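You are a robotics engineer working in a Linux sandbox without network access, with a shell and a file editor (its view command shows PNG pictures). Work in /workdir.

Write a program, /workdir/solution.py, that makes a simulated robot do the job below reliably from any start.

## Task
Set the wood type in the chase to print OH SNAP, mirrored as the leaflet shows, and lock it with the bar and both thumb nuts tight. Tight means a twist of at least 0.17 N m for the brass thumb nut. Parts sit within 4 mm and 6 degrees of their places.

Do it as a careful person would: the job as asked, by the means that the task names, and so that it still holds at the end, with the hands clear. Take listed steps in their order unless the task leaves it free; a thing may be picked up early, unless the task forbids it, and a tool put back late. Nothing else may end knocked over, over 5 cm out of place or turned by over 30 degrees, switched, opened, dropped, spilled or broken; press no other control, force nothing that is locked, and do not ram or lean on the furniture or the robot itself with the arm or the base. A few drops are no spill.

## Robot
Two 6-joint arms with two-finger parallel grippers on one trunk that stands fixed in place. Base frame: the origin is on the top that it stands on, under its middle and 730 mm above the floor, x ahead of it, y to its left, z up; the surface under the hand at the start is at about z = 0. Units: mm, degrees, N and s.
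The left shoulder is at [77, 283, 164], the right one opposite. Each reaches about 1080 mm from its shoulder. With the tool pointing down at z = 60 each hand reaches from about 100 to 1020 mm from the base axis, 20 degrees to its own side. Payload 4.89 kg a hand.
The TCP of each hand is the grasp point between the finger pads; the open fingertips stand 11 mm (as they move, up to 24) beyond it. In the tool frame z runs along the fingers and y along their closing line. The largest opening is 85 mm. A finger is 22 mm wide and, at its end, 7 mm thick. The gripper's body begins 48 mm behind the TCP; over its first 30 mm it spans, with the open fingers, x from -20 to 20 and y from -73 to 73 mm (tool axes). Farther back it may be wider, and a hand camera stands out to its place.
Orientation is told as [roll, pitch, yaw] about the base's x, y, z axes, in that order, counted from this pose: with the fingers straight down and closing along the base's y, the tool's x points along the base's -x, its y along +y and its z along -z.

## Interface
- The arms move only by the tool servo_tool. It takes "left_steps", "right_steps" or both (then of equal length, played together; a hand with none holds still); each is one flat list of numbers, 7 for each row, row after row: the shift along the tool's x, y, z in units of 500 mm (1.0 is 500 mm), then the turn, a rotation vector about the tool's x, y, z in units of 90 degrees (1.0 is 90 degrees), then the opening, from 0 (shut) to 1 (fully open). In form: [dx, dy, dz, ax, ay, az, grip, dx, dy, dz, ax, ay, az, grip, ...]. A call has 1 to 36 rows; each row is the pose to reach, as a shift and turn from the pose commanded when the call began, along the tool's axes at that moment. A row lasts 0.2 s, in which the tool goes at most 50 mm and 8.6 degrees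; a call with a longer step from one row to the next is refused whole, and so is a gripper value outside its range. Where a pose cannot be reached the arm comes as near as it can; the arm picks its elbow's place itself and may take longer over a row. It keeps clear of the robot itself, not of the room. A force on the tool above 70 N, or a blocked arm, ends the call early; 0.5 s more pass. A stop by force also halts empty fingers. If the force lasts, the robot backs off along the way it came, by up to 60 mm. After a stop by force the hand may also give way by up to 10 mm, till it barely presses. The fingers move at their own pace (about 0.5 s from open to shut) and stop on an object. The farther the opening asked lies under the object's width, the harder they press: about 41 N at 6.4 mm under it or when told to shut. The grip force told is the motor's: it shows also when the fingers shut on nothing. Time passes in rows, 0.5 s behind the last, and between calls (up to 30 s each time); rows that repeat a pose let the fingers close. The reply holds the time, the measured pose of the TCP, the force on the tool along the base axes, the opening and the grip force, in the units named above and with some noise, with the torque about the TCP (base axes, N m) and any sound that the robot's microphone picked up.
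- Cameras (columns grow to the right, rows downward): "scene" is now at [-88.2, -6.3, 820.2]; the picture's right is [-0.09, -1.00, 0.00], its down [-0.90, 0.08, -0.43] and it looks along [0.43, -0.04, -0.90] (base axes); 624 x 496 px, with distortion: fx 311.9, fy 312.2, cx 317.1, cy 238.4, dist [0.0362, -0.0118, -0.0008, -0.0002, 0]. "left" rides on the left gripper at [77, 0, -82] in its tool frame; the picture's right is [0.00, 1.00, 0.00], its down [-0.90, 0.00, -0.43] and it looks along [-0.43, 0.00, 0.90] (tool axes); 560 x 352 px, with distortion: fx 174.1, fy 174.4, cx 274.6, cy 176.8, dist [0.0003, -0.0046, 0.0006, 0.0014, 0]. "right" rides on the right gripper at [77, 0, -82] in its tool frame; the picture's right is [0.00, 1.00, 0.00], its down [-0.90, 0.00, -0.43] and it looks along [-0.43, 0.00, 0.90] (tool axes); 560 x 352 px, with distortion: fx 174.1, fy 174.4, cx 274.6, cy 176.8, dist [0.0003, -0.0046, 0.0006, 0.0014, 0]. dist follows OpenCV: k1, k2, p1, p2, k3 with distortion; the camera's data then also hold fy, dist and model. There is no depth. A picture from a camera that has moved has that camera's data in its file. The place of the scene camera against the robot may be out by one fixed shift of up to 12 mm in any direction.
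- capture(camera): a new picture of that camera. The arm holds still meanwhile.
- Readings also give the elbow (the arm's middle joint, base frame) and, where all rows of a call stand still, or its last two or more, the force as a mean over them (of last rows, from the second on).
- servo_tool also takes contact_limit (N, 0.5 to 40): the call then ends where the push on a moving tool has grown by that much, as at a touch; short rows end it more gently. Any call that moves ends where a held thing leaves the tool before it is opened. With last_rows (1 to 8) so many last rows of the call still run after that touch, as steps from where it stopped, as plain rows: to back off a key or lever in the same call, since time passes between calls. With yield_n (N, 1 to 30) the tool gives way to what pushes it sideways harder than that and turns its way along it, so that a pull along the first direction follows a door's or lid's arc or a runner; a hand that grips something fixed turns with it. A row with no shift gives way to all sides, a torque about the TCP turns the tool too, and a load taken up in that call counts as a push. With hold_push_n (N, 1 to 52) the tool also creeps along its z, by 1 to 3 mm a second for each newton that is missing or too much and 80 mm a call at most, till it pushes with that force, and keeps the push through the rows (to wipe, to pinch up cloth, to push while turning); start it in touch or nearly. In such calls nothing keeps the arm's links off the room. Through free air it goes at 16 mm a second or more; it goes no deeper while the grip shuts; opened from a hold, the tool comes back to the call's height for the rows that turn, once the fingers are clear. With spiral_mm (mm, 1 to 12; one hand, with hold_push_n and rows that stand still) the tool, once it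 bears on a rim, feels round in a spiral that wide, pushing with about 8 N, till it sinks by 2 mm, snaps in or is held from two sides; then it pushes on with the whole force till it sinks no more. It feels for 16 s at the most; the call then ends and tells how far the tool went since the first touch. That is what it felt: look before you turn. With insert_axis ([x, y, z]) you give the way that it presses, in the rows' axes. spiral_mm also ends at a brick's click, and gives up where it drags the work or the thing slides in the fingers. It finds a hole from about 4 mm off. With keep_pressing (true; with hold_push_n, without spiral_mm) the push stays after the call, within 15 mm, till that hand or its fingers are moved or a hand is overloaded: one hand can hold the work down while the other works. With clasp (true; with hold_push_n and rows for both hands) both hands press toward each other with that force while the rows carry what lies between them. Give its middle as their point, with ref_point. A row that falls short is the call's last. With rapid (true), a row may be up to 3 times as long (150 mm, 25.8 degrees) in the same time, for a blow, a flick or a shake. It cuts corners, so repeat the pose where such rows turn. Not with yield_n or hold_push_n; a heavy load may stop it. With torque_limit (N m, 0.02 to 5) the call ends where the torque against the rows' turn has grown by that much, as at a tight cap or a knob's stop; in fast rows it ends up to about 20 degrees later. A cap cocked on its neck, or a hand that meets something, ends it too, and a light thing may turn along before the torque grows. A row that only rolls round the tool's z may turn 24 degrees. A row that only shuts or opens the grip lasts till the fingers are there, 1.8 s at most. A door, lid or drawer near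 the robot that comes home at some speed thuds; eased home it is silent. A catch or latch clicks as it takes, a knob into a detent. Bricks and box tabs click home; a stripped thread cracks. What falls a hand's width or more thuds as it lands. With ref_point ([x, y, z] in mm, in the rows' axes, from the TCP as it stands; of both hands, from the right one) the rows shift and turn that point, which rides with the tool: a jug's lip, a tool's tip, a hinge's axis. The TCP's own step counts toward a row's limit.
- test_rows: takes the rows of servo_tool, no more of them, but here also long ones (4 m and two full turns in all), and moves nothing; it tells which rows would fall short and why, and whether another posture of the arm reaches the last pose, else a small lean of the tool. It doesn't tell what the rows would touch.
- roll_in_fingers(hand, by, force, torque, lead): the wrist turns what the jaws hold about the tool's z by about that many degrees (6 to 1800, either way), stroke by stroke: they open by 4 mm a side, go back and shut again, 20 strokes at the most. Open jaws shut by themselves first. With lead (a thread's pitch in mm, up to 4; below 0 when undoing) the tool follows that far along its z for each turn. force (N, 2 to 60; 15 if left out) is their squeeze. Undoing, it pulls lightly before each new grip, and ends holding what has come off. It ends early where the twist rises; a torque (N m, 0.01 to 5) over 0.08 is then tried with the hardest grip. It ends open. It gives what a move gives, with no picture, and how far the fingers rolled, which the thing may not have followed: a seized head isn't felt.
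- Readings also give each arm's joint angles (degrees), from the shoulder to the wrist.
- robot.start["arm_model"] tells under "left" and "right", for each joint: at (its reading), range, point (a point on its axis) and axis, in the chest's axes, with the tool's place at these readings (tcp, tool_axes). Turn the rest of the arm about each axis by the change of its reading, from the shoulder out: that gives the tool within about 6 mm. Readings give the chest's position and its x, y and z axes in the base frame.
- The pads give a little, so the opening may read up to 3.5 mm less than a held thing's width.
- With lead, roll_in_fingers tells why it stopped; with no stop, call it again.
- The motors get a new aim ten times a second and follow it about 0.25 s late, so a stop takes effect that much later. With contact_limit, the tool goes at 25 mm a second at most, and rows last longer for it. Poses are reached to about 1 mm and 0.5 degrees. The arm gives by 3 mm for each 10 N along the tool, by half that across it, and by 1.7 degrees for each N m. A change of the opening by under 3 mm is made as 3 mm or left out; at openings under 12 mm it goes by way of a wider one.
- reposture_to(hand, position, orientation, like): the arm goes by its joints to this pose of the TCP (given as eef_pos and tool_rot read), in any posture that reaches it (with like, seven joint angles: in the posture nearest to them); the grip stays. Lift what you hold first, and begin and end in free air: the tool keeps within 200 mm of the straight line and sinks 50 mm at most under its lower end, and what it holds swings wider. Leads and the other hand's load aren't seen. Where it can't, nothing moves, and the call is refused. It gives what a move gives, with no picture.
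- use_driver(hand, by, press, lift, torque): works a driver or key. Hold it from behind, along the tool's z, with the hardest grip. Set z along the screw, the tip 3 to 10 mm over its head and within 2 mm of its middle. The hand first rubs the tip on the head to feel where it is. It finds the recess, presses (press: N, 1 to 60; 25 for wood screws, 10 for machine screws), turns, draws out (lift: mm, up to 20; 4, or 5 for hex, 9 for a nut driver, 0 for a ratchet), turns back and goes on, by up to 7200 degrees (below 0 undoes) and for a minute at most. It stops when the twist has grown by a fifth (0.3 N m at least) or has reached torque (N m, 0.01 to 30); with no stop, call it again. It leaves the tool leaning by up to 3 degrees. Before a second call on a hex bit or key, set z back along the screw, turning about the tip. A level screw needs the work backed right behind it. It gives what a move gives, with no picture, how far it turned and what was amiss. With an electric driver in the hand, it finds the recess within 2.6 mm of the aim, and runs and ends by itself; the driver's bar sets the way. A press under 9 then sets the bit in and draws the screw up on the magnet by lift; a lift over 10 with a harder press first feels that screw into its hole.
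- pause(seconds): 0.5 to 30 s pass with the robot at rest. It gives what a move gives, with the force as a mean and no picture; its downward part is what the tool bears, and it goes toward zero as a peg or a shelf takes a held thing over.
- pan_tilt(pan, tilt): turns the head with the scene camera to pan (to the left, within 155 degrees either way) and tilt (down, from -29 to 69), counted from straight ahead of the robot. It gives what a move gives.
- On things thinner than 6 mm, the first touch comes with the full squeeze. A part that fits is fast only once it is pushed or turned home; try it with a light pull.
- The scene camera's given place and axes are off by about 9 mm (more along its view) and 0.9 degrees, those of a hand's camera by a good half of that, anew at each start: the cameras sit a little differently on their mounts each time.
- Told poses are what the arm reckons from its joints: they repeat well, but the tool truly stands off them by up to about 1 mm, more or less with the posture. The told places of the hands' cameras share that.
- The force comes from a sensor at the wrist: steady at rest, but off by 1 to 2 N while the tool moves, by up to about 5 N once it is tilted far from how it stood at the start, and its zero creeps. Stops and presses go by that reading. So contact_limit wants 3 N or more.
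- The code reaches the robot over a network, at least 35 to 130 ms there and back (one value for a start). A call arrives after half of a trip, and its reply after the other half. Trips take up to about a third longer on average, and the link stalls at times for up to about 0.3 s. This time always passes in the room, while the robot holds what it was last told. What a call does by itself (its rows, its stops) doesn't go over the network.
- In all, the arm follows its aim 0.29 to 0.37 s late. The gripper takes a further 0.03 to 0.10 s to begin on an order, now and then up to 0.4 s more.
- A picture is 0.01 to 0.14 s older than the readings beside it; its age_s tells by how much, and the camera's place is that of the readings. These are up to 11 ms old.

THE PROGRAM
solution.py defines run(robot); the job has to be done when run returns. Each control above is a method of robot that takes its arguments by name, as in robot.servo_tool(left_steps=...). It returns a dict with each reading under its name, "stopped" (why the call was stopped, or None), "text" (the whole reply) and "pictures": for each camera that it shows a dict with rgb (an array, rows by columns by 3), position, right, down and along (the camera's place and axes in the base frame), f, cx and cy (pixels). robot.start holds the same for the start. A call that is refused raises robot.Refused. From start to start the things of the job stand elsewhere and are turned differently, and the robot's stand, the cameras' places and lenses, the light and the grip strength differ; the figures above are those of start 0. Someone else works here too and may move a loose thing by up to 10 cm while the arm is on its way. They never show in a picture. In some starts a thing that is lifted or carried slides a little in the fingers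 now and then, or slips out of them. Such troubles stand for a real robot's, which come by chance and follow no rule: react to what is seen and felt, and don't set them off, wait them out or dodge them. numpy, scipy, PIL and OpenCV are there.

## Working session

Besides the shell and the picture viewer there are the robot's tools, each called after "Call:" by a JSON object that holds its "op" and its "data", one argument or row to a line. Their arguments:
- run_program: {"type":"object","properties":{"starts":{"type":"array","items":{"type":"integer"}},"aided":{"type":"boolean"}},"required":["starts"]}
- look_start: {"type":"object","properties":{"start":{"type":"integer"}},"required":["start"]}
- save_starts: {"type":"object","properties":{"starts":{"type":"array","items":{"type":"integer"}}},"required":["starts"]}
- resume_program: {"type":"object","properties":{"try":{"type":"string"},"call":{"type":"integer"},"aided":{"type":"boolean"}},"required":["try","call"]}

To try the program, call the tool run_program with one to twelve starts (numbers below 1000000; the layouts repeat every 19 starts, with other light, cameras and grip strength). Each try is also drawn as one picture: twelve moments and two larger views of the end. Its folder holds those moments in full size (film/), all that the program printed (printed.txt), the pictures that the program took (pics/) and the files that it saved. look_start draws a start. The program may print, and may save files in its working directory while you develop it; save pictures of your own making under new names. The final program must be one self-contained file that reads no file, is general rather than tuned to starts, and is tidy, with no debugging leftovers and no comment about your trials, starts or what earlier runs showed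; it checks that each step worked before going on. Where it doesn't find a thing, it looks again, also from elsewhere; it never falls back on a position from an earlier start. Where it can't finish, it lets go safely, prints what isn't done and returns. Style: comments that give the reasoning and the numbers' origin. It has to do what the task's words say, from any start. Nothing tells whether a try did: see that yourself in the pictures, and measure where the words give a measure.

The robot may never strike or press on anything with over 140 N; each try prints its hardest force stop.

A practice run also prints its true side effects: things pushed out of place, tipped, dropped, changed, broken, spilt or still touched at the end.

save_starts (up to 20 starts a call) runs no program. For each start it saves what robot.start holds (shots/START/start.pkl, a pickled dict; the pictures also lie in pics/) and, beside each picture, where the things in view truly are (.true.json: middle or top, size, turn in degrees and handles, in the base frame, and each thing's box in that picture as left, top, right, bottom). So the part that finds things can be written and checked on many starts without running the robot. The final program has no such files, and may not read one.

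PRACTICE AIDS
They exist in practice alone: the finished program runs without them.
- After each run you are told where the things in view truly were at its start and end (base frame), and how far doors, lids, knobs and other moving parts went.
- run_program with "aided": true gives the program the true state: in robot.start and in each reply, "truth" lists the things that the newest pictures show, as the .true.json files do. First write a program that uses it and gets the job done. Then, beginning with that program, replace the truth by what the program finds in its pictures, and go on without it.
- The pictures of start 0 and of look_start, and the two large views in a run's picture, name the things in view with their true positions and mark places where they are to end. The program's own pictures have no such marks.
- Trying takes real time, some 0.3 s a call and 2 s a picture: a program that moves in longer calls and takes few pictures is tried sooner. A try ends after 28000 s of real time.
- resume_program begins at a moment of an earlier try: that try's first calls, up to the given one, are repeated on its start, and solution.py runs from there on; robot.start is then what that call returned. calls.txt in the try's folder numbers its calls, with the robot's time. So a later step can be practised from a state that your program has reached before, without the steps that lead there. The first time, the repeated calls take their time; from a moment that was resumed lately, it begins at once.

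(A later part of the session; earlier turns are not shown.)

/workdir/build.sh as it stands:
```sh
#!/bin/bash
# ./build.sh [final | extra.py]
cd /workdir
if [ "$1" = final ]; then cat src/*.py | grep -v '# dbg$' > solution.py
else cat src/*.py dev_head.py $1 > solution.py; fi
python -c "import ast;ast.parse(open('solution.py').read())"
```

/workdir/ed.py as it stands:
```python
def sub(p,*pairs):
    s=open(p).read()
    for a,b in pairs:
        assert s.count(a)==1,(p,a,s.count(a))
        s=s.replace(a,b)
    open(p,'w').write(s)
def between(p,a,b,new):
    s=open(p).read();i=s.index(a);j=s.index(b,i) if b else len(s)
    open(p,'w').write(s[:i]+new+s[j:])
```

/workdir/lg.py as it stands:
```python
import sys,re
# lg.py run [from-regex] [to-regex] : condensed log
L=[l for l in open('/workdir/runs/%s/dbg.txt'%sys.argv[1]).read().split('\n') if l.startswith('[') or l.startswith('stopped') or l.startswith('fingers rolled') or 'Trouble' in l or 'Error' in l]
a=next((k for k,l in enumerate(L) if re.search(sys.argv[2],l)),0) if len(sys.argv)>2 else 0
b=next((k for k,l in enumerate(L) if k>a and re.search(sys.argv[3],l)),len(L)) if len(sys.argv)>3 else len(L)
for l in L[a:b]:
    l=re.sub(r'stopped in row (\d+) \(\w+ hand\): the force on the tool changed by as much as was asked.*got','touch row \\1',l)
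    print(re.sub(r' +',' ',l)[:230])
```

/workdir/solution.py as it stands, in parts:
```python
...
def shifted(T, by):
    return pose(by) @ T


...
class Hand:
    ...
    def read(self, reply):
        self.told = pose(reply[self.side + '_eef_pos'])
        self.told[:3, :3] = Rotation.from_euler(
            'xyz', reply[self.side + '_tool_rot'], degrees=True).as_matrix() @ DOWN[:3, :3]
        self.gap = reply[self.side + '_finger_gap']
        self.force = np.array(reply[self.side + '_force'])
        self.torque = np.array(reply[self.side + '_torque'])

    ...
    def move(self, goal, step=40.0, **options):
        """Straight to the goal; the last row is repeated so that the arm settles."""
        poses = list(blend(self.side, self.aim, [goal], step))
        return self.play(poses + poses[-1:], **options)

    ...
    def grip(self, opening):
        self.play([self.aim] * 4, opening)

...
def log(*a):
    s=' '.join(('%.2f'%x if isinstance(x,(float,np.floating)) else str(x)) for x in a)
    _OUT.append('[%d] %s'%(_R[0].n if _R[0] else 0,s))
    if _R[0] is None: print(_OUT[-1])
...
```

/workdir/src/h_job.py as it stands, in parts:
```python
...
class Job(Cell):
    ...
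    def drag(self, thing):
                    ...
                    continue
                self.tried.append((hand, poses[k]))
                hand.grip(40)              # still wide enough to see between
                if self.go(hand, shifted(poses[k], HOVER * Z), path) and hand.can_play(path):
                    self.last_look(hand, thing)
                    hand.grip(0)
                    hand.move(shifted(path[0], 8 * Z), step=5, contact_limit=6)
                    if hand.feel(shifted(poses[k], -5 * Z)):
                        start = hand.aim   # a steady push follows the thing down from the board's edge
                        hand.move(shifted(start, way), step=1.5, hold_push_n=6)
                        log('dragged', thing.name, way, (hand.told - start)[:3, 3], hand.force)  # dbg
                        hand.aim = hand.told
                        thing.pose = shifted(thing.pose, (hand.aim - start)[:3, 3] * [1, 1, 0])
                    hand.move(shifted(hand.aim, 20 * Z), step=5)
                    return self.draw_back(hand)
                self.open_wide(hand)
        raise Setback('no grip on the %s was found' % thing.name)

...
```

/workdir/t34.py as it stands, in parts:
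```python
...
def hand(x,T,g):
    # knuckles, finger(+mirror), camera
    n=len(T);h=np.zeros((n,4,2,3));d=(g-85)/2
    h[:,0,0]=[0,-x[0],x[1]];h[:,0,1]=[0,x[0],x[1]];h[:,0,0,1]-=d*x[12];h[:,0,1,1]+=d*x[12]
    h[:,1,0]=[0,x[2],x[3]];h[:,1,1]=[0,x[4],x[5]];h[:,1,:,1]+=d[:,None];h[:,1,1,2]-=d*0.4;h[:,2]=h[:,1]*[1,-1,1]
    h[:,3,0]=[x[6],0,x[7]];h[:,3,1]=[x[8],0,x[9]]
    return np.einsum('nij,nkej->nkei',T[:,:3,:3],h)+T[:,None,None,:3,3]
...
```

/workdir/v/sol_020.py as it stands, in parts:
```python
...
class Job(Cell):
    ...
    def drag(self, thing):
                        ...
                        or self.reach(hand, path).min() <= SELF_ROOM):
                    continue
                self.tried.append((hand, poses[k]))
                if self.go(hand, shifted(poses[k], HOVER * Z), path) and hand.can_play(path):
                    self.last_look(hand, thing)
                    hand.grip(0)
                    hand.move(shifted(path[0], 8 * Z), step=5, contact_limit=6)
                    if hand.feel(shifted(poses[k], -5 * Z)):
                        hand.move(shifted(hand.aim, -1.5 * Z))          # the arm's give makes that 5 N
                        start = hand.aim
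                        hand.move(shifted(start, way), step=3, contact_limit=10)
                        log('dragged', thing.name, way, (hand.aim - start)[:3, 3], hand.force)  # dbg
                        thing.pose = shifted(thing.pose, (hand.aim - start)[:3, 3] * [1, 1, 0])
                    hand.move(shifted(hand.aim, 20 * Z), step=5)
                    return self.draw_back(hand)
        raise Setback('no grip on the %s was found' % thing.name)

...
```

```bash
cd /workdir && python lg.py 021_start1910 | cut -c1-200 | head -60
```

```text
[0] == step N cpu 1
[8] hover left N [190. 473. 19.] tilt 24 sure 0 score 114 lead 0 share 0.71 match 0.81 | N d [ 0.1 0.4 -0.6] tilt 22
[12] stop left None [ 0.23 0.97 22.28] [-0.3 -0.6 0.1] [201.3 511.1 36.2]
[12] dragged N [10.35 38.64 0. ] [ 2.9 33.2 -20.3] [-0.3 -0.6 0.1]
[15] == step N cpu 1
[16] test left hand would fall short: row 29, 30, (row 29: the arm would meet the robot's body; short by 3.0 mm and 5.0 degrees; another posture of the arm reaches the last pose)
[24] inspect 2 None
[37] no way left [249.81 400.06 171.31] from [369.76 460.07 171.26] [21.21 21.21 21.21 21.21 21.21]
[40] no way left [229.81 370.06 171.29] from [264.78 399.97 179.34] [5.35 5.35 5.35 5.35 5.35]
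[40] no way left [244.81 370.05 179.3 ] from [264.78 399.97 179.34] [25.44 25.44 25.44 25.44 25.44]
[87] no way right [209.82 -39.94 171.09] from [189.76 0.04 171.07] [-1. -1. -1. -1. -1.]
[87] no way right [224.82 -39.95 179.1 ] from [189.76 0.04 171.07] [-1. -1. -1. -1. -1.]
[87] no way right [239.81 -39.95 187.11] from [189.76 0.04 171.07] [-1. -1. -1. -1. -1.]
[87] no way right [254.81 -39.95 195.11] from [189.76 0.04 171.07] [-1. -1. -1. -1. -1.]
[87] no way right [269.8 -39.96 203.12] from [189.76 0.04 171.07] [-1. -1. -1. -1. -1.]
[87] no way right [284.8 -39.96 211.13] from [189.76 0.04 171.07] [-1. -1. -1. -1. -1.]
[87] board [294. 70. 11.] [ 0. 0. -90.]
[87] survey bar [ 118. -165. 6.] tilt 0 sure 0 score 175 lead 0 share 0.74 match 1.00 | bar d [ 0.3 0.1 -0.2] tilt 0
[87] survey N [183. 477. 17.] tilt 25 sure 1 score 93 lead 10 share 0.57 match 0.89 | N d [ 1.7 -0.2 0.6] tilt 26
[87] survey A [325. 432. 22.] tilt 0 sure 1 score 135 lead 39 share 0.70 match 0.89 | A d [-0.1 -0.7 0.7] tilt 0
[87] survey P [ 208. -164. 23.] tilt 0 sure 1 score 119 lead 23 share 0.74 match 0.88 | P d [-0.3 0.4 -0.1] tilt 0
[87] survey E [ 295. -179. 23.] tilt 0 sure 1 score 126 lead 28 share 0.75 match 0.87 | E d [ 0.2 -0.9 0. ] tilt 0
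[87] survey T [210. 315. 23.] tilt 0 sure 1 score 122 lead 36 share 0.66 match 0.92 | T d [ 0.1 -0.2 -0.2] tilt 0
[87] survey nut [ 286. -319. 17.] tilt 1 sure 1 score 57 lead 27 share 0.78 match 1.00 | nut d [ 0.2 -0.5 -0.6] tilt 0
[87] survey nut [250. -74. 16.] tilt 0 sure 1 score 70 lead 63 share 0.68 match 1.00 | nut d [-0.2 0.6 -0.1] tilt 0
[87] survey ! [346. 237. 23.] tilt 0 sure 1 score 92 lead 12 share 0.70 match 0.74 | ! d [-0.2 -0.9 0.4] tilt 0
[87] aside N right [0. 0. 0.] lean 19.40 grip [1. 0. 0.] [ 0. -0.71 -0.71] [ 0. 17. 17.] opening 44.00
[96] test right hand would fall short: row 5 (row (row 5: the arm would meet the robot's body; short by 5.0 mm and 0.0 degrees; no clear posture reaches the last pose from here; it does with the tool 
[97] aside N right [0. 0. 0.] lean 19.40 grip [-1. -0. -0.] [ 0. -0.71 -0.71] [ 0. 17. 17.] opening 44.00
[103] test right hand would fall short: row 5 (row (row 5: the arm would meet the robot's body; short by 6.0 mm and 0.0 degrees; no clear posture reaches the last pose from here; it does with the tool
[104] aside N left [90. 0. 0.] lean 34.30 grip [-1. -0. -0.] [ 0. -0.87 -0.5 ] [ 0. 20.81 12.02] opening 44.00
[111] hover left N [185. 477. 17.] tilt 26 sure 1 score 130 lead 0 share 0.75 match 0.96 | N d [ 0.4 -0.3 0.6] tilt 26
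[114] gripped 26.00 26.00 [0.4 1.7 1.3]
[116] in hand N share [0.73 0.73] shift [-0.15 0.28 -0.21] turn [-0. -0.36 0.03] grip [ 0.28 20.75 12.13]
[121] put aside [90. 0. 0.] [393.9 324. 49.2] [-0.8 0.4 4.2]
[124] == step N cpu 43
[130] inspect 2 N [403. 330. 28.] tilt 89 sure 1 score 119 lead 38 share 0.62 match 0.78 | N d [-0.5 0.1 0.1] tilt 90
[130] aside N right [0. 0. 0.] lean 44.96 grip [-1. -0. -0.] [ 0. -0.71 -0.71] [ 0. 14.52 14.52] opening 44.00
[141] hover right N [404. 330. 28.] tilt 90 sure 1 score 144 lead 0 share 0.65 match 0.72 | N d [-1. -0.2 0. ] tilt 90
[144] gripped 26.00 26.00 [1. 0.3 0.5]
[146] in hand N share [0.64 0.67] shift [-0.72 0.08 -0.24] turn [-0. 0.07 0.01] grip [ 0.08 13.93 14.46]
[151] put aside [0. 0. 0.] [ 411.3 -222. 36.6] [ 1.5 -1.6 2.1]
[154] == step N cpu 45
[161] inspect 2 N [ 404. -210. 23.] tilt 0 sure 1 score 133 lead 47 share 0.82 match 0.87 | N d [-0.3 -0.3 0.3] tilt 0
[166] hover right N [ 405. -209. 23.] tilt 0 sure 1 score 90 lead 0 share 0.79 match 0.56 | N d [-0.5 -0.6 0.2] tilt 0
[169] gripped 34.00 34.00 [-0.4 0.2 0.3]
[173] in hand N share [0.93 0.91] shift [ 0.02 0.02 -0.48] turn [-0.01 0.06 0.01] grip [-1.66 -0.01 24.66]
[175] in hand N share [0.89 0.89] shift [-0.02 0. 0.1 ] turn [-0.01 0.14 0.01] grip [-1.73 -0.01 24.76]
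[175] chase 0.78 [0.08 0.53 0.04] 0.03
[177] down N (0, 0) met False height 1.21 low 1.20 [-0.2 0.3 0.3] spare [-2.22 -1.2 0. ] home [-0.22 0.3 0. ]
[183] chase 0.78 [ 0.28 -0.17 0.04] 0.04
[183] CHECK N 0.75 131.13 [-1.19 0.09 0.79] [ 0.01 -0.15 -0.01] 0.95
[183] == step N cpu 45
[190] chase 0.84 [-0.22 -0.25 -0.09] -0.11
[190] CHECK gingerbread man 0.80 128.43 [-0.28 -0.05 0.32] [-0.1 0.18 -0.12] 0.94
[190] CHECK O 0.82 85.88 [-0.23 0.03 0.52] [-0.34 -0.28 -0.31] 0.96
[190] CHECK H 0.73 87.85 [-0.44 0.02 0.6 ] [-0.15 -0.18 -0.28] 0.96
[190] CHECK snowflake 0.81 145.67 [-0.81 0.03 0.39] [-0.19 0.4 -0.03] 0.91
[190] CHECK S 0.80 93.04 [-0.61 0.41 0.49] [-0.23 -0. -0.05] 0.85
[190] CHECK N 0.81 80.17 [-0.71 0.5 0.46] [-0.05 -0.27 0.24] 0.91
```

```bash
cd /workdir && grep -A4 "dragged" runs/01*/dbg.txt | cut -c1-220 | head -40
```

```text
runs/014_start10/dbg.txt:[477] dragged bar [-38.64  10.35   0.  ] [-38.5   10.34   0.29] [1.9 0.2 3.1]
runs/014_start10/dbg.txt-[480] == step bar cpu 118
runs/014_start10/dbg.txt-[486] inspect 2 bar [  81. -154.    6.] tilt 0 sure 1 score 283 lead 114 share 0.68 match 1.00 | bar d [-0.  -0.7 -0.4] tilt 0
runs/014_start10/dbg.txt-[491] hover right bar [  81. -155.    6.] tilt 0 sure 1 score 270 lead 0 share 0.77 match 1.00 | bar d [-0.  -0.  -0.5] tilt 0
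runs/014_start10/dbg.txt-[494] gripped 22.00 22.00 [ 0.   0.7 -0.1]
--
runs/016_start14/dbg.txt:[7] dragged nut [ 34.64 -20.     0.  ] [ 5.9  -3.4   0.92] [ 2.  -0.3  4.3]
runs/016_start14/dbg.txt-[10] == step nut cpu 6
runs/016_start14/dbg.txt-[10] aside nut right [0. 0. 0.] lean 28.16 grip [-0. -1. -0.] [ 0.5   0.   -0.87] [-14.08   0.    24.38] opening 36.00
runs/016_start14/dbg.txt-[15] hover right nut [ 355. -118.   26.] tilt 3 sure 0 score 57 lead 0 share 0.82 match 1.00 | nut d [-0.3 -1.2 -0.5] tilt 180
runs/016_start14/dbg.txt-[18] gripped 9.90 24.00 [ 1.3 -0.4  3. ]
--
runs/016_start14/dbg.txt:[28] dragged nut [ 34.64 -20.     0.  ] [ 33.2  -18.7    1.12] [0.7 0.  2.7]
runs/016_start14/dbg.txt-[31] == step nut cpu 13
runs/016_start14/dbg.txt-[31] aside nut right [0. 0. 0.] lean 3.33 grip [-0. -1. -0.] [ 0.  0. -1.] [ 0.    0.   20.65] opening 36.00
runs/016_start14/dbg.txt-[36] hover right nut [ 382. -130.   27.] tilt 3 sure 0 score 66 lead 0 share 0.71 match 1.00 | nut d [-0.1 -0.9 -0.5] tilt 180
runs/016_start14/dbg.txt-[39] gripped 23.70 24.00 [0.8 0.7 1.3]
--
runs/016_start14/dbg.txt:[61] dragged nut [40.  0.  0.] [39.8   0.07  0.36] [-1.3  0.6  5.6]
runs/016_start14/dbg.txt-[66] == step nut cpu 20
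runs/016_start14/dbg.txt-[72] inspect 2 nut [ 455. -369.   16.] tilt 0 sure 1 score 64 lead 47 share 0.70 match 1.00 | nut d [-1.1 -0.3 -0. ] tilt 180
runs/016_start14/dbg.txt-[77] hover right nut [ 455. -368.   16.] tilt 0 sure 1 score 70 lead 0 share 0.56 match 1.00 | nut d [-1.3 -0.7 -0.1] tilt 180
runs/016_start14/dbg.txt-[80] gripped 23.20 24.00 [0.6 1.6 1.3]
--
runs/017_start192/dbg.txt:[804] dragged bar [-19.32   5.18   0.  ] [-19.32   5.18   0.  ] [1.2 2.3 7.4]
runs/017_start192/dbg.txt-[807] == step bar cpu 128
runs/017_start192/dbg.txt-[813] inspect 2 None
runs/017_start192/dbg.txt-[880] board [345.  20.  11.] [  0.   0. -90.]
runs/017_start192/dbg.txt-[880] survey bar [273.  94.  17.] tilt 0 sure 0 score 318 lead 248 share 0.81 match 1.00 | bar d [ 0.2 -1.6 -0.1] tilt 180
--
runs/018_start1909/dbg.txt:[527] dragged P [-38.64  10.35   0.  ] [-13.62   4.28   1.1 ] [ 2.3 -0.8  3.9]
runs/018_start1909/dbg.txt-[530] == step P cpu 101
runs/018_start1909/dbg.txt-[545] inspect 2 P [ 150. -364.   11.] tilt 0 sure 1 score 84 lead 33 share 0.81 match 0.94 
runs/018_start1909/dbg.txt-[545] aside P left [0. 0. 0.] lean 15.03 grip [1. 0. 0.] [ 0.   -0.26 -0.97] [ 0.    5.35 19.95] opening 42.00
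runs/018_start1909/dbg.txt-[548] test left hand would fall short: row 2, 3, 4, (row 2: the arm would meet the robot's body; short by 8.0 mm and 0.0 degrees; no clear posture reaches the last pose from here)
--
runs/018_start1909/dbg.txt:[645] dragged P [-38.64  10.35   0.  ] [-0.7  0.3  1.1] [ 0.2 -0.8  6.5]
runs/018_start1909/dbg.txt-[648] == step P cpu 105
runs/018_start1909/dbg.txt-[663] inspect 2 P [ 151. -364.   11.] tilt 0 sure 1 score 75 lead 25 share 0.83 match 0.93 
runs/018_start1909/dbg.txt-[663] aside P right [0. 0. 0.] lean 45.02 grip [1. 0. 0.] [ 0.   -0.71 -0.71] [ 0.  14.6 14.6] opening 36.00
```

```bash
cd /workdir && python - <<'E'
from ed import *
sub('src/h_job.py',("""                        start = hand.aim   # a steady push follows the thing down from the board's edge
                        hand.move(shifted(start, way), step=1.5, hold_push_n=6)
                        log('dragged', thing.name, way, (hand.told - start)[:3, 3], hand.force)  # dbg
                        hand.aim = hand.told
                        thing.pose = shifted(thing.pose, (hand.aim - start)[:3, 3] * [1, 1, 0])
""","""                        hand.move(shifted(hand.aim, -1.5 * Z))          # the arm's give makes that 5 N
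                        start = hand.aim
                        hand.move(shifted(start, way), step=3, contact_limit=10)
                        log('dragged', thing.name, way, (hand.aim - start)[:3, 3], hand.force)  # dbg
                        if hand.force[2] > 1.5:                         # or else the fingertips have slid off
                            thing.pose = shifted(thing.pose, (hand.aim - start)[:3, 3] * [1, 1, 0])
"""))
E
./build.sh && cp solution.py v/sol_022.py && python - <<'E'
import re
src=open('/workdir/solution.py').read()
E
cat src/*.py | grep -v '# dbg$' | awk 'length>120{print FILENAME": "NR": "length}'
```

```text
(no output)
```

Call:
{"op": "run_program", "data": {
  "starts": [3810,3806,3809,3813,3815,3817,3818,3807]
}}

```text
start 3810: the program ran to its end; ended at 1183 s after 578 calls; force stops 0; side effects: none; picture: runs/022_start3810/film.png
truly, at the start (base frame, mm): gingerbread man block middle [195.0, 9.0, 23.0], turned 97.0 degrees; letter o block middle [323.0, 367.0, 23.0], turned -131.0 degrees; letter h block middle [418.0, -224.0, 23.0], turned -29.0 degrees; snowflake block middle [164.0, 62.0, 23.0], turned -115.0 degrees; letter s block middle [334.0, -93.0, 23.0], turned -122.0 degrees; letter a block middle [325.0, 431.0, 23.0], turned 180.0 degrees; letter p block middle [208.0, -164.0, 23.0], turned -135.0 degrees; exclamation mark block middle [346.0, 236.0, 23.0], turned -171.0 degrees; line spacer middle [392.0, 366.0, 17.0], turned -93.0 degrees; locking bar middle [118.0, -165.0, 6.0], turned 88.0 degrees; brass thumb nut middle [250.0, -73.0, 16.0], turned 4.0 degrees; brass thumb nut middle [286.0, -319.0, 16.0], turned 28.0 degrees; wood type greeting leaflet middle [560.0,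 70.0, 133.0], turned -90.0 degrees; printing chase middle [320.0, 70.0, 27.0], turned -90.0 degrees; blue project board middle [295.0, 70.0, 6.0], turned -90.0 degrees; letter e block middle [295.0, -180.0, 23.0], turned -83.0 degrees
truly, at the end (base frame, mm): gingerbread man block middle [352.0, 26.0, 33.0], turned -90.0 degrees; letter o block middle [352.0, 55.0, 33.0], turned -90.0 degrees; letter h block middle [352.0, 80.0, 33.0], turned 90.0 degrees; snowflake block middle [352.0, 109.0, 33.0], turned -90.0 degrees; letter s block middle [300.0, 22.0, 33.0], turned 90.0 degrees; letter n block middle [300.0, 47.0, 33.0], turned -90.0 degrees; letter a block middle [299.0, 74.0, 33.0], turned -90.0 degrees; letter p block middle [299.0, 100.0, 33.0], turned -90.0 degrees; exclamation mark block middle [299.0, 119.0, 33.0], turned -90.0 degrees; line spacer middle [325.0, 70.0, 27.0], turned -90.0 degrees; locking bar middle [270.0, 70.0, 27.0], turned 90.0 degrees; brass thumb nut middle [271.0, -17.0, 38.0], turned -126.0 degrees; brass thumb nut middle [270.0, 155.0, 38.0], turned 127.0 degrees
Trying again: the P is not where it was
The type is set and locked.

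start 3806: the program ran to its end; ended at 1196 s after 535 calls; force stops 0; side effects: none; picture: runs/022_start3806/film.png
truly, at the start (base frame, mm): gingerbread man block middle [183.0, -74.0, 23.0], turned 76.0 degrees; letter o block middle [260.0, 312.0, 23.0], turned 136.0 degrees; letter h block middle [350.0, -330.0, 23.0], turned 40.0 degrees; snowflake block middle [213.0, 392.0, 23.0], turned 117.0 degrees; letter s block middle [276.0, -186.0, 23.0], turned -109.0 degrees; letter n block middle [125.0, 19.0, 17.0], turned -93.0 degrees; letter a block middle [467.0, 331.0, 17.0], turned -105.0 degrees; letter p block middle [119.0, -34.0, 12.0], turned 8.0 degrees; exclamation mark block middle [352.0, -127.0, 23.0], turned 5.0 degrees; line spacer middle [366.0, 329.0, 17.0], turned -33.0 degrees; locking bar middle [48.0, 225.0, 6.0], turned -83.0 degrees; brass thumb nut middle [420.0, -86.0, 16.0], turned 56.0 degrees; brass thumb nut middle [416.0, -266.0, 16.0], turned -54.0 degrees; wood type greeting leaflet middle [565.0, 40.0, 133.0], turned -89.0 degrees; printing chase middle [320.0, 20.0, 27.0], turned -90.0 degrees; blue project board middle [295.0, 20.0, 6.0], turned -90.0 degrees
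truly, at the end (base frame, mm): gingerbread man block middle [351.0, -24.0, 33.0], turned -89.0 degrees; letter o block middle [351.0, 4.0, 33.0], turned -89.0 degrees; letter h block middle [351.0, 30.0, 33.0], turned -89.0 degrees; snowflake block middle [350.0, 60.0, 33.0], turned 91.0 degrees; letter s block middle [299.0, -28.0, 33.0], turned 91.0 degrees; letter n block middle [298.0, -4.0, 33.0], turned 91.0 degrees; letter a block middle [299.0, 23.0, 33.0], turned -89.0 degrees; letter p block middle [298.0, 49.0, 33.0], turned -89.0 degrees; exclamation mark block middle [298.0, 70.0, 33.0], turned -89.0 degrees; line spacer middle [325.0, 18.0, 27.0], turned -89.0 degrees; locking bar middle [269.0, 18.0, 27.0], turned 91.0 degrees; brass thumb nut middle [269.0, 104.0, 38.0], turned 108.0 degrees; brass thumb nut middle [271.0, -68.0, 38.0], turned 178.0 degrees
The type is set and locked.

start 3809: the program ran to its end; ended at 1153 s after 535 calls; force stops 0; side effects: none; picture: runs/022_start3809/film.png
truly, at the start (base frame, mm): gingerbread man block middle [172.0, -221.0, 16.0], turned -174.0 degrees; letter o block middle [327.0, 187.0, 23.0], turned -12.0 degrees; letter h block middle [471.0, -488.0, 23.0], turned 113.0 degrees; snowflake block middle [172.0, 8.0, 17.0], turned 175.0 degrees; letter s block middle [435.0, -328.0, 23.0], turned 5.0 degrees; letter n block middle [225.0, 213.0, 23.0], turned -74.0 degrees; letter a block middle [313.0, 244.0, 23.0], turned -134.0 degrees; exclamation mark block middle [488.0, -4.0, 23.0], turned 20.0 degrees; line spacer middle [461.0, 161.0, 17.0], turned -70.0 degrees; locking bar middle [231.0, -170.0, 17.0], turned 90.0 degrees; brass thumb nut middle [396.0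, -279.0, 16.0], turned 113.0 degrees; wood type greeting leaflet middle [610.0, -130.0, 133.0], turned -90.0 degrees; letter e block middle [345.0, -380.0, 23.0], turned -83.0 degrees; letter t block middle [260.0, 115.0, 23.0], turned -96.0 degrees; printing chase middle [370.0, -130.0, 27.0], turned -90.0 degrees; blue project board middle [345.0, -130.0, 6.0], turned -90.0 degrees
truly, at the end (base frame, mm): gingerbread man block middle [400.0, -174.0, 33.0], turned -90.0 degrees; letter o block middle [400.0, -146.0, 33.0], turned -90.0 degrees; letter h block middle [400.0, -120.0, 33.0], turned -90.0 degrees; snowflake block middle [400.0, -89.0, 33.0], turned 90.0 degrees; letter s block middle [348.0, -178.0, 33.0], turned -90.0 degrees; letter n block middle [348.0, -153.0, 33.0], turned -90.0 degrees; letter a block middle [348.0, -127.0, 33.0], turned -90.0 degrees; letter p block middle [348.0, -101.0, 33.0], turned -90.0 degrees; exclamation mark block middle [348.0, -80.0, 33.0], turned -90.0 degrees; line spacer middle [374.0, -131.0, 27.0], turned -90.0 degrees; locking bar middle [319.0, -130.0, 27.0], turned 90.0 degrees; brass thumb nut middle [318.0, -45.0, 38.0], turned -164.0 degrees; brass thumb nut middle [319.0, -217.0, 38.0], turned 163.0 degrees; box leaflet middle [519.0, 780.0, 133.0], turned -90.0 degrees; letter e block middle [345.0, -380.0, 23.0], turned -83.0 degrees
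Trying again: the ! is not where it was
The type is set and locked.

start 3813: the program ran to its end; ended at 1133 s after 498 calls; force stops 0; side effects: none; picture: runs/022_start3813/film.png
truly, at the start (base frame, mm): gingerbread man block middle [207.0, -262.0, 23.0], turned -164.0 degrees; letter o block middle [489.0, 231.0, 23.0], turned -48.0 degrees; letter h block middle [477.0, -419.0, 23.0], turned 114.0 degrees; snowflake block middle [151.0, 115.0, 12.0], turned -10.0 degrees; letter s block middle [375.0, -229.0, 23.0], turned 157.0 degrees; letter n block middle [180.0, 235.0, 19.0], turned -100.0 degrees; letter a block middle [349.0, 220.0, 23.0], turned 21.0 degrees; letter p block middle [170.0, -84.0, 17.0], turned -73.0 degrees; exclamation mark block middle [392.0, 78.0, 23.0], turned 146.0 degrees; line spacer middle [359.0, 293.0, 17.0], turned 172.0 degrees; locking bar middle [240.0, -80.0, 17.0], turned -92.0 degrees; brass thumb nut middle [474.0, -141.0, 16.0], turned -177.0 degrees; brass thumb nut middle [301.0, -382.0, 16.0], turned 127.0 degrees; letter e block middle [345.0, -330.0, 23.0], turned -83.0 degrees; wood type greeting leaflet middle [610.0, -80.0, 133.0], turned -90.0 degrees; printing chase middle [370.0, -80.0, 27.0], turned -90.0 degrees
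truly, at the end (base frame, mm): gingerbread man block middle [402.0, -124.0, 33.0], turned -90.0 degrees; letter o block middle [401.0, -95.0, 33.0], turned -90.0 degrees; letter h block middle [401.0, -69.0, 33.0], turned -90.0 degrees; snowflake block middle [401.0, -39.0, 33.0], turned 91.0 degrees; letter s block middle [349.0, -128.0, 33.0], turned -90.0 degrees; letter n block middle [349.0, -103.0, 33.0], turned 90.0 degrees; letter a block middle [349.0, -76.0, 33.0], turned -90.0 degrees; letter p block middle [349.0, -50.0, 33.0], turned -90.0 degrees; exclamation mark block middle [348.0, -30.0, 33.0], turned -90.0 degrees; line spacer middle [375.0, -81.0, 27.0], turned 90.0 degrees; locking bar middle [319.0, -81.0, 27.0], turned -90.0 degrees; brass thumb nut middle [321.0, -167.0, 38.0], turned 17.0 degrees; brass thumb nut middle [319.0, 5.0, 38.0], turned -121.0 degrees; box leaflet middle [518.0, 830.0, 133.0], turned -90.0 degrees; letter e block middle [345.0, -330.0, 23.0], turned -83.0 degrees; white tray middle [230.0, -680.0, 14.0], turned -90.0 degrees
The type is set and locked.

start 3815: the program ran to its end; ended at 1148 s after 564 calls; force stops 0; side effects: none; picture: runs/022_start3815/film.png
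truly, at the start (base frame, mm): gingerbread man block middle [234.0, -258.0, 23.0], turned 83.0 degrees; letter o block middle [384.0, 228.0, 23.0], turned 147.0 degrees; letter h block middle [439.0, -374.0, 23.0], turned -56.0 degrees; snowflake block middle [169.0, 27.0, 17.0], turned 106.0 degrees; letter s block middle [400.0, -182.0, 23.0], turned 108.0 degrees; letter n block middle [162.0, -141.0, 12.0], turned 21.0 degrees; letter a block middle [509.0, 256.0, 19.0], turned 97.0 degrees; letter p block middle [212.0, -103.0, 23.0], turned -20.0 degrees; exclamation mark block middle [468.0, -130.0, 23.0], turned -20.0 degrees; line spacer middle [407.0, 346.0, 17.0], turned -8.0 degrees; locking bar middle [208.0, 155.0, 17.0], turned 168.0 degrees; brass thumb nut middle [470.0, -192.0, 16.0], turned 140.0 degrees; brass thumb nut middle [299.0, -306.0, 16.0], turned 84.0 degrees; wood type greeting leaflet middle [612.0, -18.0, 133.0], turned -91.0 degrees; letter e block middle [345.0, -280.0, 23.0], turned -83.0 degrees; printing chase middle [370.0, -30.0, 27.0], turned -90.0 degrees
truly, at the end (base frame, mm): gingerbread man block middle [402.0, -75.0, 33.0], turned -90.0 degrees; letter o block middle [401.0, -46.0, 33.0], turned 90.0 degrees; letter h block middle [401.0, -18.0, 33.0], turned 90.0 degrees; snowflake block middle [402.0, 11.0, 33.0], turned -90.0 degrees; letter s block middle [348.0, -78.0, 33.0], turned -91.0 degrees; letter n block middle [349.0, -53.0, 33.0], turned -90.0 degrees; letter a block middle [349.0, -26.0, 33.0], turned -90.0 degrees; letter p block middle [348.0, 0.0, 33.0], turned -90.0 degrees; exclamation mark block middle [349.0, 20.0, 33.0], turned -90.0 degrees; line spacer middle [375.0, -31.0, 27.0],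 turned -90.0 degrees; locking bar middle [320.0, -31.0, 27.0], turned 90.0 degrees; brass thumb nut middle [320.0, -117.0, 38.0], turned 29.0 degrees; brass thumb nut middle [320.0, 55.0, 38.0], turned -73.0 degrees; white tray middle [230.0, -630.0, 14.0], turned -90.0 degrees; box leaflet middle [519.0, 880.0, 133.0], turned -90.0 degrees
The type is set and locked.

start 3817: the program ran to its end; ended at 1089 s after 496 calls; force stops 0; side effects: none; picture: runs/022_start3817/film.png
truly, at the start (base frame, mm): gingerbread man block middle [217.0, -341.0, 23.0], turned 173.0 degrees; letter o block middle [300.0, 224.0, 23.0], turned 132.0 degrees; letter h block middle [453.0, -381.0, 23.0], turned -109.0 degrees; snowflake block middle [163.0, -15.0, 12.0], turned 70.0 degrees; letter s block middle [374.0, -227.0, 23.0], turned -133.0 degrees; letter n block middle [229.0, 287.0, 23.0], turned 81.0 degrees; letter a block middle [368.0, 255.0, 23.0], turned -85.0 degrees; letter p block middle [233.0, -417.0, 23.0], turned -159.0 degrees; exclamation mark block middle [369.0, 132.0, 23.0], turned 137.0 degrees; line spacer middle [350.0, 321.0, 13.0], turned 173.0 degrees; locking bar middle [155.0, -253.0, 14.0], turned -8.0 degrees; brass thumb nut middle [486.0, -264.0, 16.0], turned 9.0 degrees; brass thumb nut middle [439.0, -436.0, 16.0], turned -65.0 degrees; wood type greeting leaflet middle [612.0, -83.0, 133.0], turned -90.0 degrees; letter e block middle [345.0, -330.0, 23.0], turned -83.0 degrees; printing chase middle [370.0, -80.0, 27.0], turned -90.0 degrees
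truly, at the end (base frame, mm): gingerbread man block middle [401.0, -124.0, 33.0], turned -90.0 degrees; letter o block middle [401.0, -96.0, 33.0], turned 91.0 degrees; letter h block middle [401.0, -70.0, 33.0], turned 91.0 degrees; snowflake block middle [400.0, -40.0, 33.0], turned 90.0 degrees; letter s block middle [349.0, -127.0, 33.0], turned 90.0 degrees; letter n block middle [349.0, -103.0, 33.0], turned -90.0 degrees; letter a block middle [348.0, -76.0, 33.0], turned -90.0 degrees; letter p block middle [348.0, -50.0, 33.0], turned -90.0 degrees; exclamation mark block middle [348.0, -31.0, 33.0], turned -89.0 degrees; line spacer middle [375.0, -82.0, 27.0], turned 90.0 degrees; locking bar middle [319.0, -82.0, 27.0], turned -90.0 degrees; brass thumb nut middle [320.0, -168.0, 38.0], turned 31.0 degrees; brass thumb nut middle [319.0, 4.0, 38.0], turned 49.0 degrees; box leaflet middle [519.0, 830.0, 133.0], turned -90.0 degrees; letter e block middle [345.0, -330.0, 23.0], turned -83.0 degrees; white tray middle [230.0, -680.0, 14.0], turned -90.0 degrees
The type is set and locked.

start 3818: the program ran to its end; ended at 1291 s after 644 calls; force stops 0; side effects: none; picture: runs/022_start3818/film.png
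truly, at the start (base frame, mm): gingerbread man block middle [205.0, -324.0, 23.0], turned 32.0 degrees; letter o block middle [355.0, 309.0, 23.0], turned 124.0 degrees; letter h block middle [427.0, -364.0, 23.0], turned -121.0 degrees; snowflake block middle [192.0, 152.0, 23.0], turned -154.0 degrees; letter s block middle [359.0, -286.0, 23.0], turned 70.0 degrees; letter n block middle [209.0, 99.0, 23.0], turned -171.0 degrees; letter a block middle [375.0, 229.0, 23.0], turned -125.0 degrees; letter p block middle [180.0, -52.0, 19.0], turned -95.0 degrees; exclamation mark block middle [317.0, 118.0, 23.0], turned 141.0 degrees; line spacer middle [473.0, 224.0, 17.0], turned 39.0 degrees; locking bar middle [240.0, -80.0, 17.0], turned -92.0 degrees; brass thumb nut middle [435.0, -233.0, 16.0], turned 170.0 degrees; wood type greeting leaflet middle [610.0, -80.0, 133.0], turned -90.0 degrees; printing chase middle [370.0, -80.0, 27.0], turned -90.0 degrees; letter e block middle [345.0, -330.0, 23.0], turned -83.0 degrees; letter t block middle [260.0, 165.0, 23.0], turned -96.0 degrees
truly, at the end (base frame, mm): gingerbread man block middle [401.0, -124.0, 33.0], turned -90.0 degrees; letter o block middle [401.0, -95.0, 33.0], turned 90.0 degrees; letter h block middle [401.0, -69.0, 33.0], turned 90.0 degrees; snowflake block middle [401.0, -40.0, 33.0], turned 90.0 degrees; letter s block middle [348.0, -127.0, 33.0], turned -90.0 degrees; letter n block middle [348.0, -102.0, 33.0], turned -90.0 degrees; letter a block middle [348.0, -76.0, 33.0], turned -90.0 degrees; letter p block middle [348.0, -50.0, 33.0], turned -90.0 degrees; exclamation mark block middle [348.0, -30.0, 33.0], turned -90.0 degrees; line spacer middle [374.0, -80.0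, 27.0], turned 90.0 degrees; locking bar middle [319.0, -80.0, 27.0], turned -90.0 degrees; brass thumb nut middle [319.0, 6.0, 38.0], turned -3.0 degrees; brass thumb nut middle [319.0, -166.0, 38.0], turned 26.0 degrees; box leaflet middle [518.0, 830.0, 133.0], turned -90.0 degrees; letter e block middle [345.0, -330.0, 23.0], turned -83.0 degrees; white tray middle [230.0, -680.0, 14.0], turned -90.0 degrees
Trying again: the ! was not gripped
The type is set and locked.

start 3807: the program ran to its end; ended at 1390 s after 707 calls; force stops 0; side effects: none; picture: runs/022_start3807/film.png
truly, at the start (base frame, mm): gingerbread man block middle [175.0, -135.0, 18.0], turned -104.0 degrees; letter o block middle [398.0, 151.0, 23.0], turned -64.0 degrees; letter h block middle [328.0, -426.0, 23.0], turned 91.0 degrees; snowflake block middle [203.0, 225.0, 23.0], turned -166.0 degrees; letter s block middle [458.0, -248.0, 23.0], turned -161.0 degrees; letter n block middle [248.0, -118.0, 23.0], turned -171.0 degrees; letter a block middle [318.0, 267.0, 23.0], turned 156.0 degrees; letter p block middle [285.0, -323.0, 23.0], turned 110.0 degrees; exclamation mark block middle [413.0, 100.0, 23.0], turned 28.0 degrees; line spacer middle [521.0, 200.0, 9.0], turned 86.0 degrees; locking bar middle [181.0, 34.0, 14.0], turned -96.0 degrees; brass thumb nut middle [485.0, -139.0, 16.0], turned -109.0 degrees; brass thumb nut middle [492.0, -330.0, 16.0], turned -58.0 degrees; wood type greeting leaflet middle [610.0, -80.0, 133.0], turned -90.0 degrees; printing chase middle [370.0, -80.0, 27.0], turned -90.0 degrees; blue project board middle [345.0, -80.0, 6.0], turned -90.0 degrees
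truly, at the end (base frame, mm): gingerbread man block middle [401.0, -124.0, 33.0], turned -90.0 degrees; letter o block middle [401.0, -96.0, 33.0], turned -90.0 degrees; letter h block middle [401.0, -69.0, 33.0], turned -90.0 degrees; snowflake block middle [401.0, -40.0, 33.0], turned 90.0 degrees; letter s block middle [349.0, -127.0, 33.0], turned 90.0 degrees; letter n block middle [349.0, -102.0, 33.0], turned 90.0 degrees; letter a block middle [349.0, -74.0, 33.0], turned -90.0 degrees; letter p block middle [349.0, -49.0, 33.0], turned -90.0 degrees; exclamation mark block middle [348.0, -30.0, 33.0], turned -90.0 degrees; line spacer middle [375.0, -81.0, 27.0], turned 90.0 degrees; locking bar middle [320.0, -81.0, 27.0], turned 90.0 degrees; brass thumb nut middle [320.0, -167.0, 38.0], turned -50.0 degrees; brass thumb nut middle [319.0, 5.0, 38.0], turned 25.0 degrees; box leaflet middle [519.0, 830.0, 133.0], turned -90.0 degrees; letter e block middle [345.0, -330.0, 23.0], turned -83.0 degrees; white tray middle [230.0, -680.0, 14.0], turned -90.0 degrees
Trying again: the spacer slipped out
Trying again: the gingerbread man slipped out
Trying again: the gingerbread man slipped out
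The type is set and locked.
```

```bash
cd /workdir; for r in runs/022*; do echo "=== $r"; grep -h "SETBACK\|dragged\|way out\|twist\|calibrated\|stop \|REFUSED\|dropped" $r/dbg.txt | cut -c1-150; echo "surveys: $(grep -c '] board ' $r/dbg.txt) asides: $(grep -c 'put aside' $r/dbg.txt)"; done
```

```text
=== runs/022_start3806
[29] calibrated left 7 0.69 [320.19  19.92  20.67] [ -0.03  -0.   -89.91] [ 4.97  5.11 -0.83] [-0.    0.36  0.52]
[86] calibrated right 7 0.73 [320.72  20.38  21.5 ] [  0.06   0.05 -89.85] [-3.4  -2.12  1.81] [-0.41 -0.45 -0.32]
[450] way out [-12.5  -21.65   0.  ]
[489] roll 1044.68 0.00 the twist at the wrist rose to the torque asked for [272.3 -65.7  60.1] 33.90
[493] twist 1 0.25
[517] roll 505.92 141.00 the twist at the wrist rose to the torque asked for [269.4 104.7  58.3] 34.70
[522] twist 2 0.23
surveys: 1 asides: 1
=== runs/022_start3807
[29] calibrated left 7 0.71 [370.45 -79.7   20.46] [  0.03  -0.02 -89.91] [-1.51  1.62 -0.66] [-0.11  0.35 -0.17]
[86] calibrated right 7 0.80 [370.06 -80.32  20.71] [ -0.     0.01 -89.63] [  0.89   6.38 -11.2 ] [-0.08 -0.1  -0.45]
[167] stop left stopped in row 22 (left hand): the held thing left the tool; the commanded pose is now the measured one [0.13 1.16 0.16] [-0.4  0.6 -0
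[167] SETBACK the spacer slipped out
[178] dropped space [379. -59.  34.] tilt 8 sure 0 score 179 lead 88 share 0.81 match 1.00 
[268] stop right stopped in row 14 (right hand): the held thing left the tool; the commanded pose is now the measured one [0.82 0.09 0.5 ] [ 0.  -0.1 
[268] SETBACK the gingerbread man slipped out
[278] dropped ginge [ 398. -119.   39.] tilt 29 sure 0 score 117 lead 55 share 0.80 match 0.87 
[310] stop right stopped in row 13 (right hand): the held thing left the tool; the commanded pose is now the measured one [ 32.39  48.31 -23.61] [0.3 
[310] SETBACK the gingerbread man slipped out
[663] roll 940.64 139.00 the twist at the wrist rose to the torque asked for [ 320.2 -166.1   59.4] 34.30
[668] twist 2 0.23
[692] roll 775.12 139.00 the twist at the wrist rose to the torque asked for [319.5   5.4  58.7] 34.30
[696] twist 1 0.27
surveys: 2 asides: 2
=== runs/022_start3809
[29] calibrated left 7 0.69 [ 369.42 -130.25   21.2 ] [  0.06  -0.   -90.21] [-0.75  4.12 -3.95] [-0.59  0.32  0.64]
[83] calibrated right 7 0.72 [ 370.19 -129.71   21.06] [ -0.02  -0.02 -90.05] [-0.75  2.82 -0.28] [-0.17  0.24 -0.44]
[344] way out [ 0. 40.  0.]
[390] SETBACK the ! is not where it was
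[491] roll 572.70 139.00 the twist at the wrist rose to the torque asked for [ 319.8 -215.3   59. ] 34.50
[495] twist 1 0.23
[519] roll 613.18 140.00 the twist at the wrist rose to the torque asked for [318.7 -45.   59.7] 34.50
[524] twist 2 0.23
surveys: 1 asides: 1
=== runs/022_start3810
[29] calibrated left 7 0.71 [320.68  69.6   20.63] [ -0.02  -0.05 -90.03] [-0.23 -0.23 -4.06] [ 0.15 -0.24  0.07]
[86] calibrated right 7 0.66 [320.4   69.7   20.93] [ -0.03  -0.02 -89.79] [ 2.61 -0.28 14.21] [-0.5  -0.09  0.62]
[340] SETBACK the P is not where it was
[485] dragged bar [-38.64  10.35   0.  ] [-38.6   10.21   0.31] [ 2.5 -0.1  2.9]
[535] roll 877.24 317.00 the twist at the wrist rose to the torque asked for [270.8 -16.2  59.6] 34.80
[539] twist 1 0.23
[561] roll 1440.00 1031.00 the twist at the wrist rose to the torque asked for [270.9 154.4  62.1] 35.60
[565] twist 1 0.24
surveys: 2 asides: 1
=== runs/022_start3813
[29] calibrated left 7 0.81 [370.41 -79.84  21.29] [  0.     0.05 -89.69] [ -1.02  -1.33 -11.5 ] [-0.17 -0.33 -0.23]
[86] calibrated right 7 0.79 [370.26 -79.68  21.15] [ -0.01   0.04 -90.12] [-0.62  4.85 -2.67] [-0.42  0.26 -0.33]
[452] roll 1265.30 361.00 the twist at the wrist rose to the torque asked for [ 321.1 -165.6   60.1] 34.40
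[457] twist 2 0.25
[481] roll 545.95 138.00 the twist at the wrist rose to the torque asked for [319.1   5.5  58. ] 34.40
[485] twist 1 0.23
surveys: 1 asides: 0
=== runs/022_start3815
[29] calibrated left 7 0.59 [370.9  -30.68  21.2 ] [ -0.04  -0.09 -89.45] [-5.47 -2.41 -7.05] [-0.54 -0.1  -0.77]
[86] calibrated right 7 0.54 [370.75 -29.14  20.37] [ -0.03  -0.07 -90.23] [ 5.95 -1.67  4.74] [-0.65  0.06  0.39]
[519] roll 1189.35 143.00 the twist at the wrist rose to the torque asked for [ 321.2 -115.5   62. ] 34.40
[523] twist 1 0.24
[547] roll 560.13 42.00 the twist at the wrist rose to the torque asked for [320.8  55.5  59.5] 34.40
[553] twist 3 0.23
surveys: 1 asides: 2
=== runs/022_start3817
[29] calibrated left 7 0.76 [370.42 -79.84  21.1 ] [ -0.01   0.06 -89.87] [-0.12 -0.19  1.71] [-0.61  0.17 -0.29]
[86] calibrated right 7 0.76 [370.61 -79.93  20.7 ] [  0.03   0.06 -90.05] [ 2.41  1.19 -0.75] [ 0.12  0.37 -0.32]
[448] roll 807.08 200.00 the twist at the wrist rose to the torque asked for [ 321.  -166.4   58.3] 34.30
[453] twist 2 0.31
[477] roll 622.14 132.00 the twist at the wrist rose to the torque asked for [319.3   4.8  60. ] 35.30
[483] twist 3 0.34
surveys: 1 asides: 0
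=== runs/022_start3818
[29] calibrated left 7 0.64 [370.38 -79.84  20.95] [  0.01  -0.05 -90.15] [ 0.61  3.92 -0.31] [-0.09 -0.06 -0.  ]
[86] calibrated right 7 0.73 [369.98 -79.67  20.77] [ -0.01   0.04 -89.84] [ 2.23 -1.8  -9.52] [ 0.07 -0.03  0.09]
[445] SETBACK the ! was not gripped
[598] roll 964.91 316.00 the twist at the wrist rose to the torque asked for [ 319.5 -165.6   60.1] 34.40
[604] twist 3 0.27
[628] roll 991.73 419.00 the twist at the wrist rose to the torque asked for [319.3   5.8  60.3] 33.20
[633] twist 2 0.31
surveys: 3 asides: 1
```

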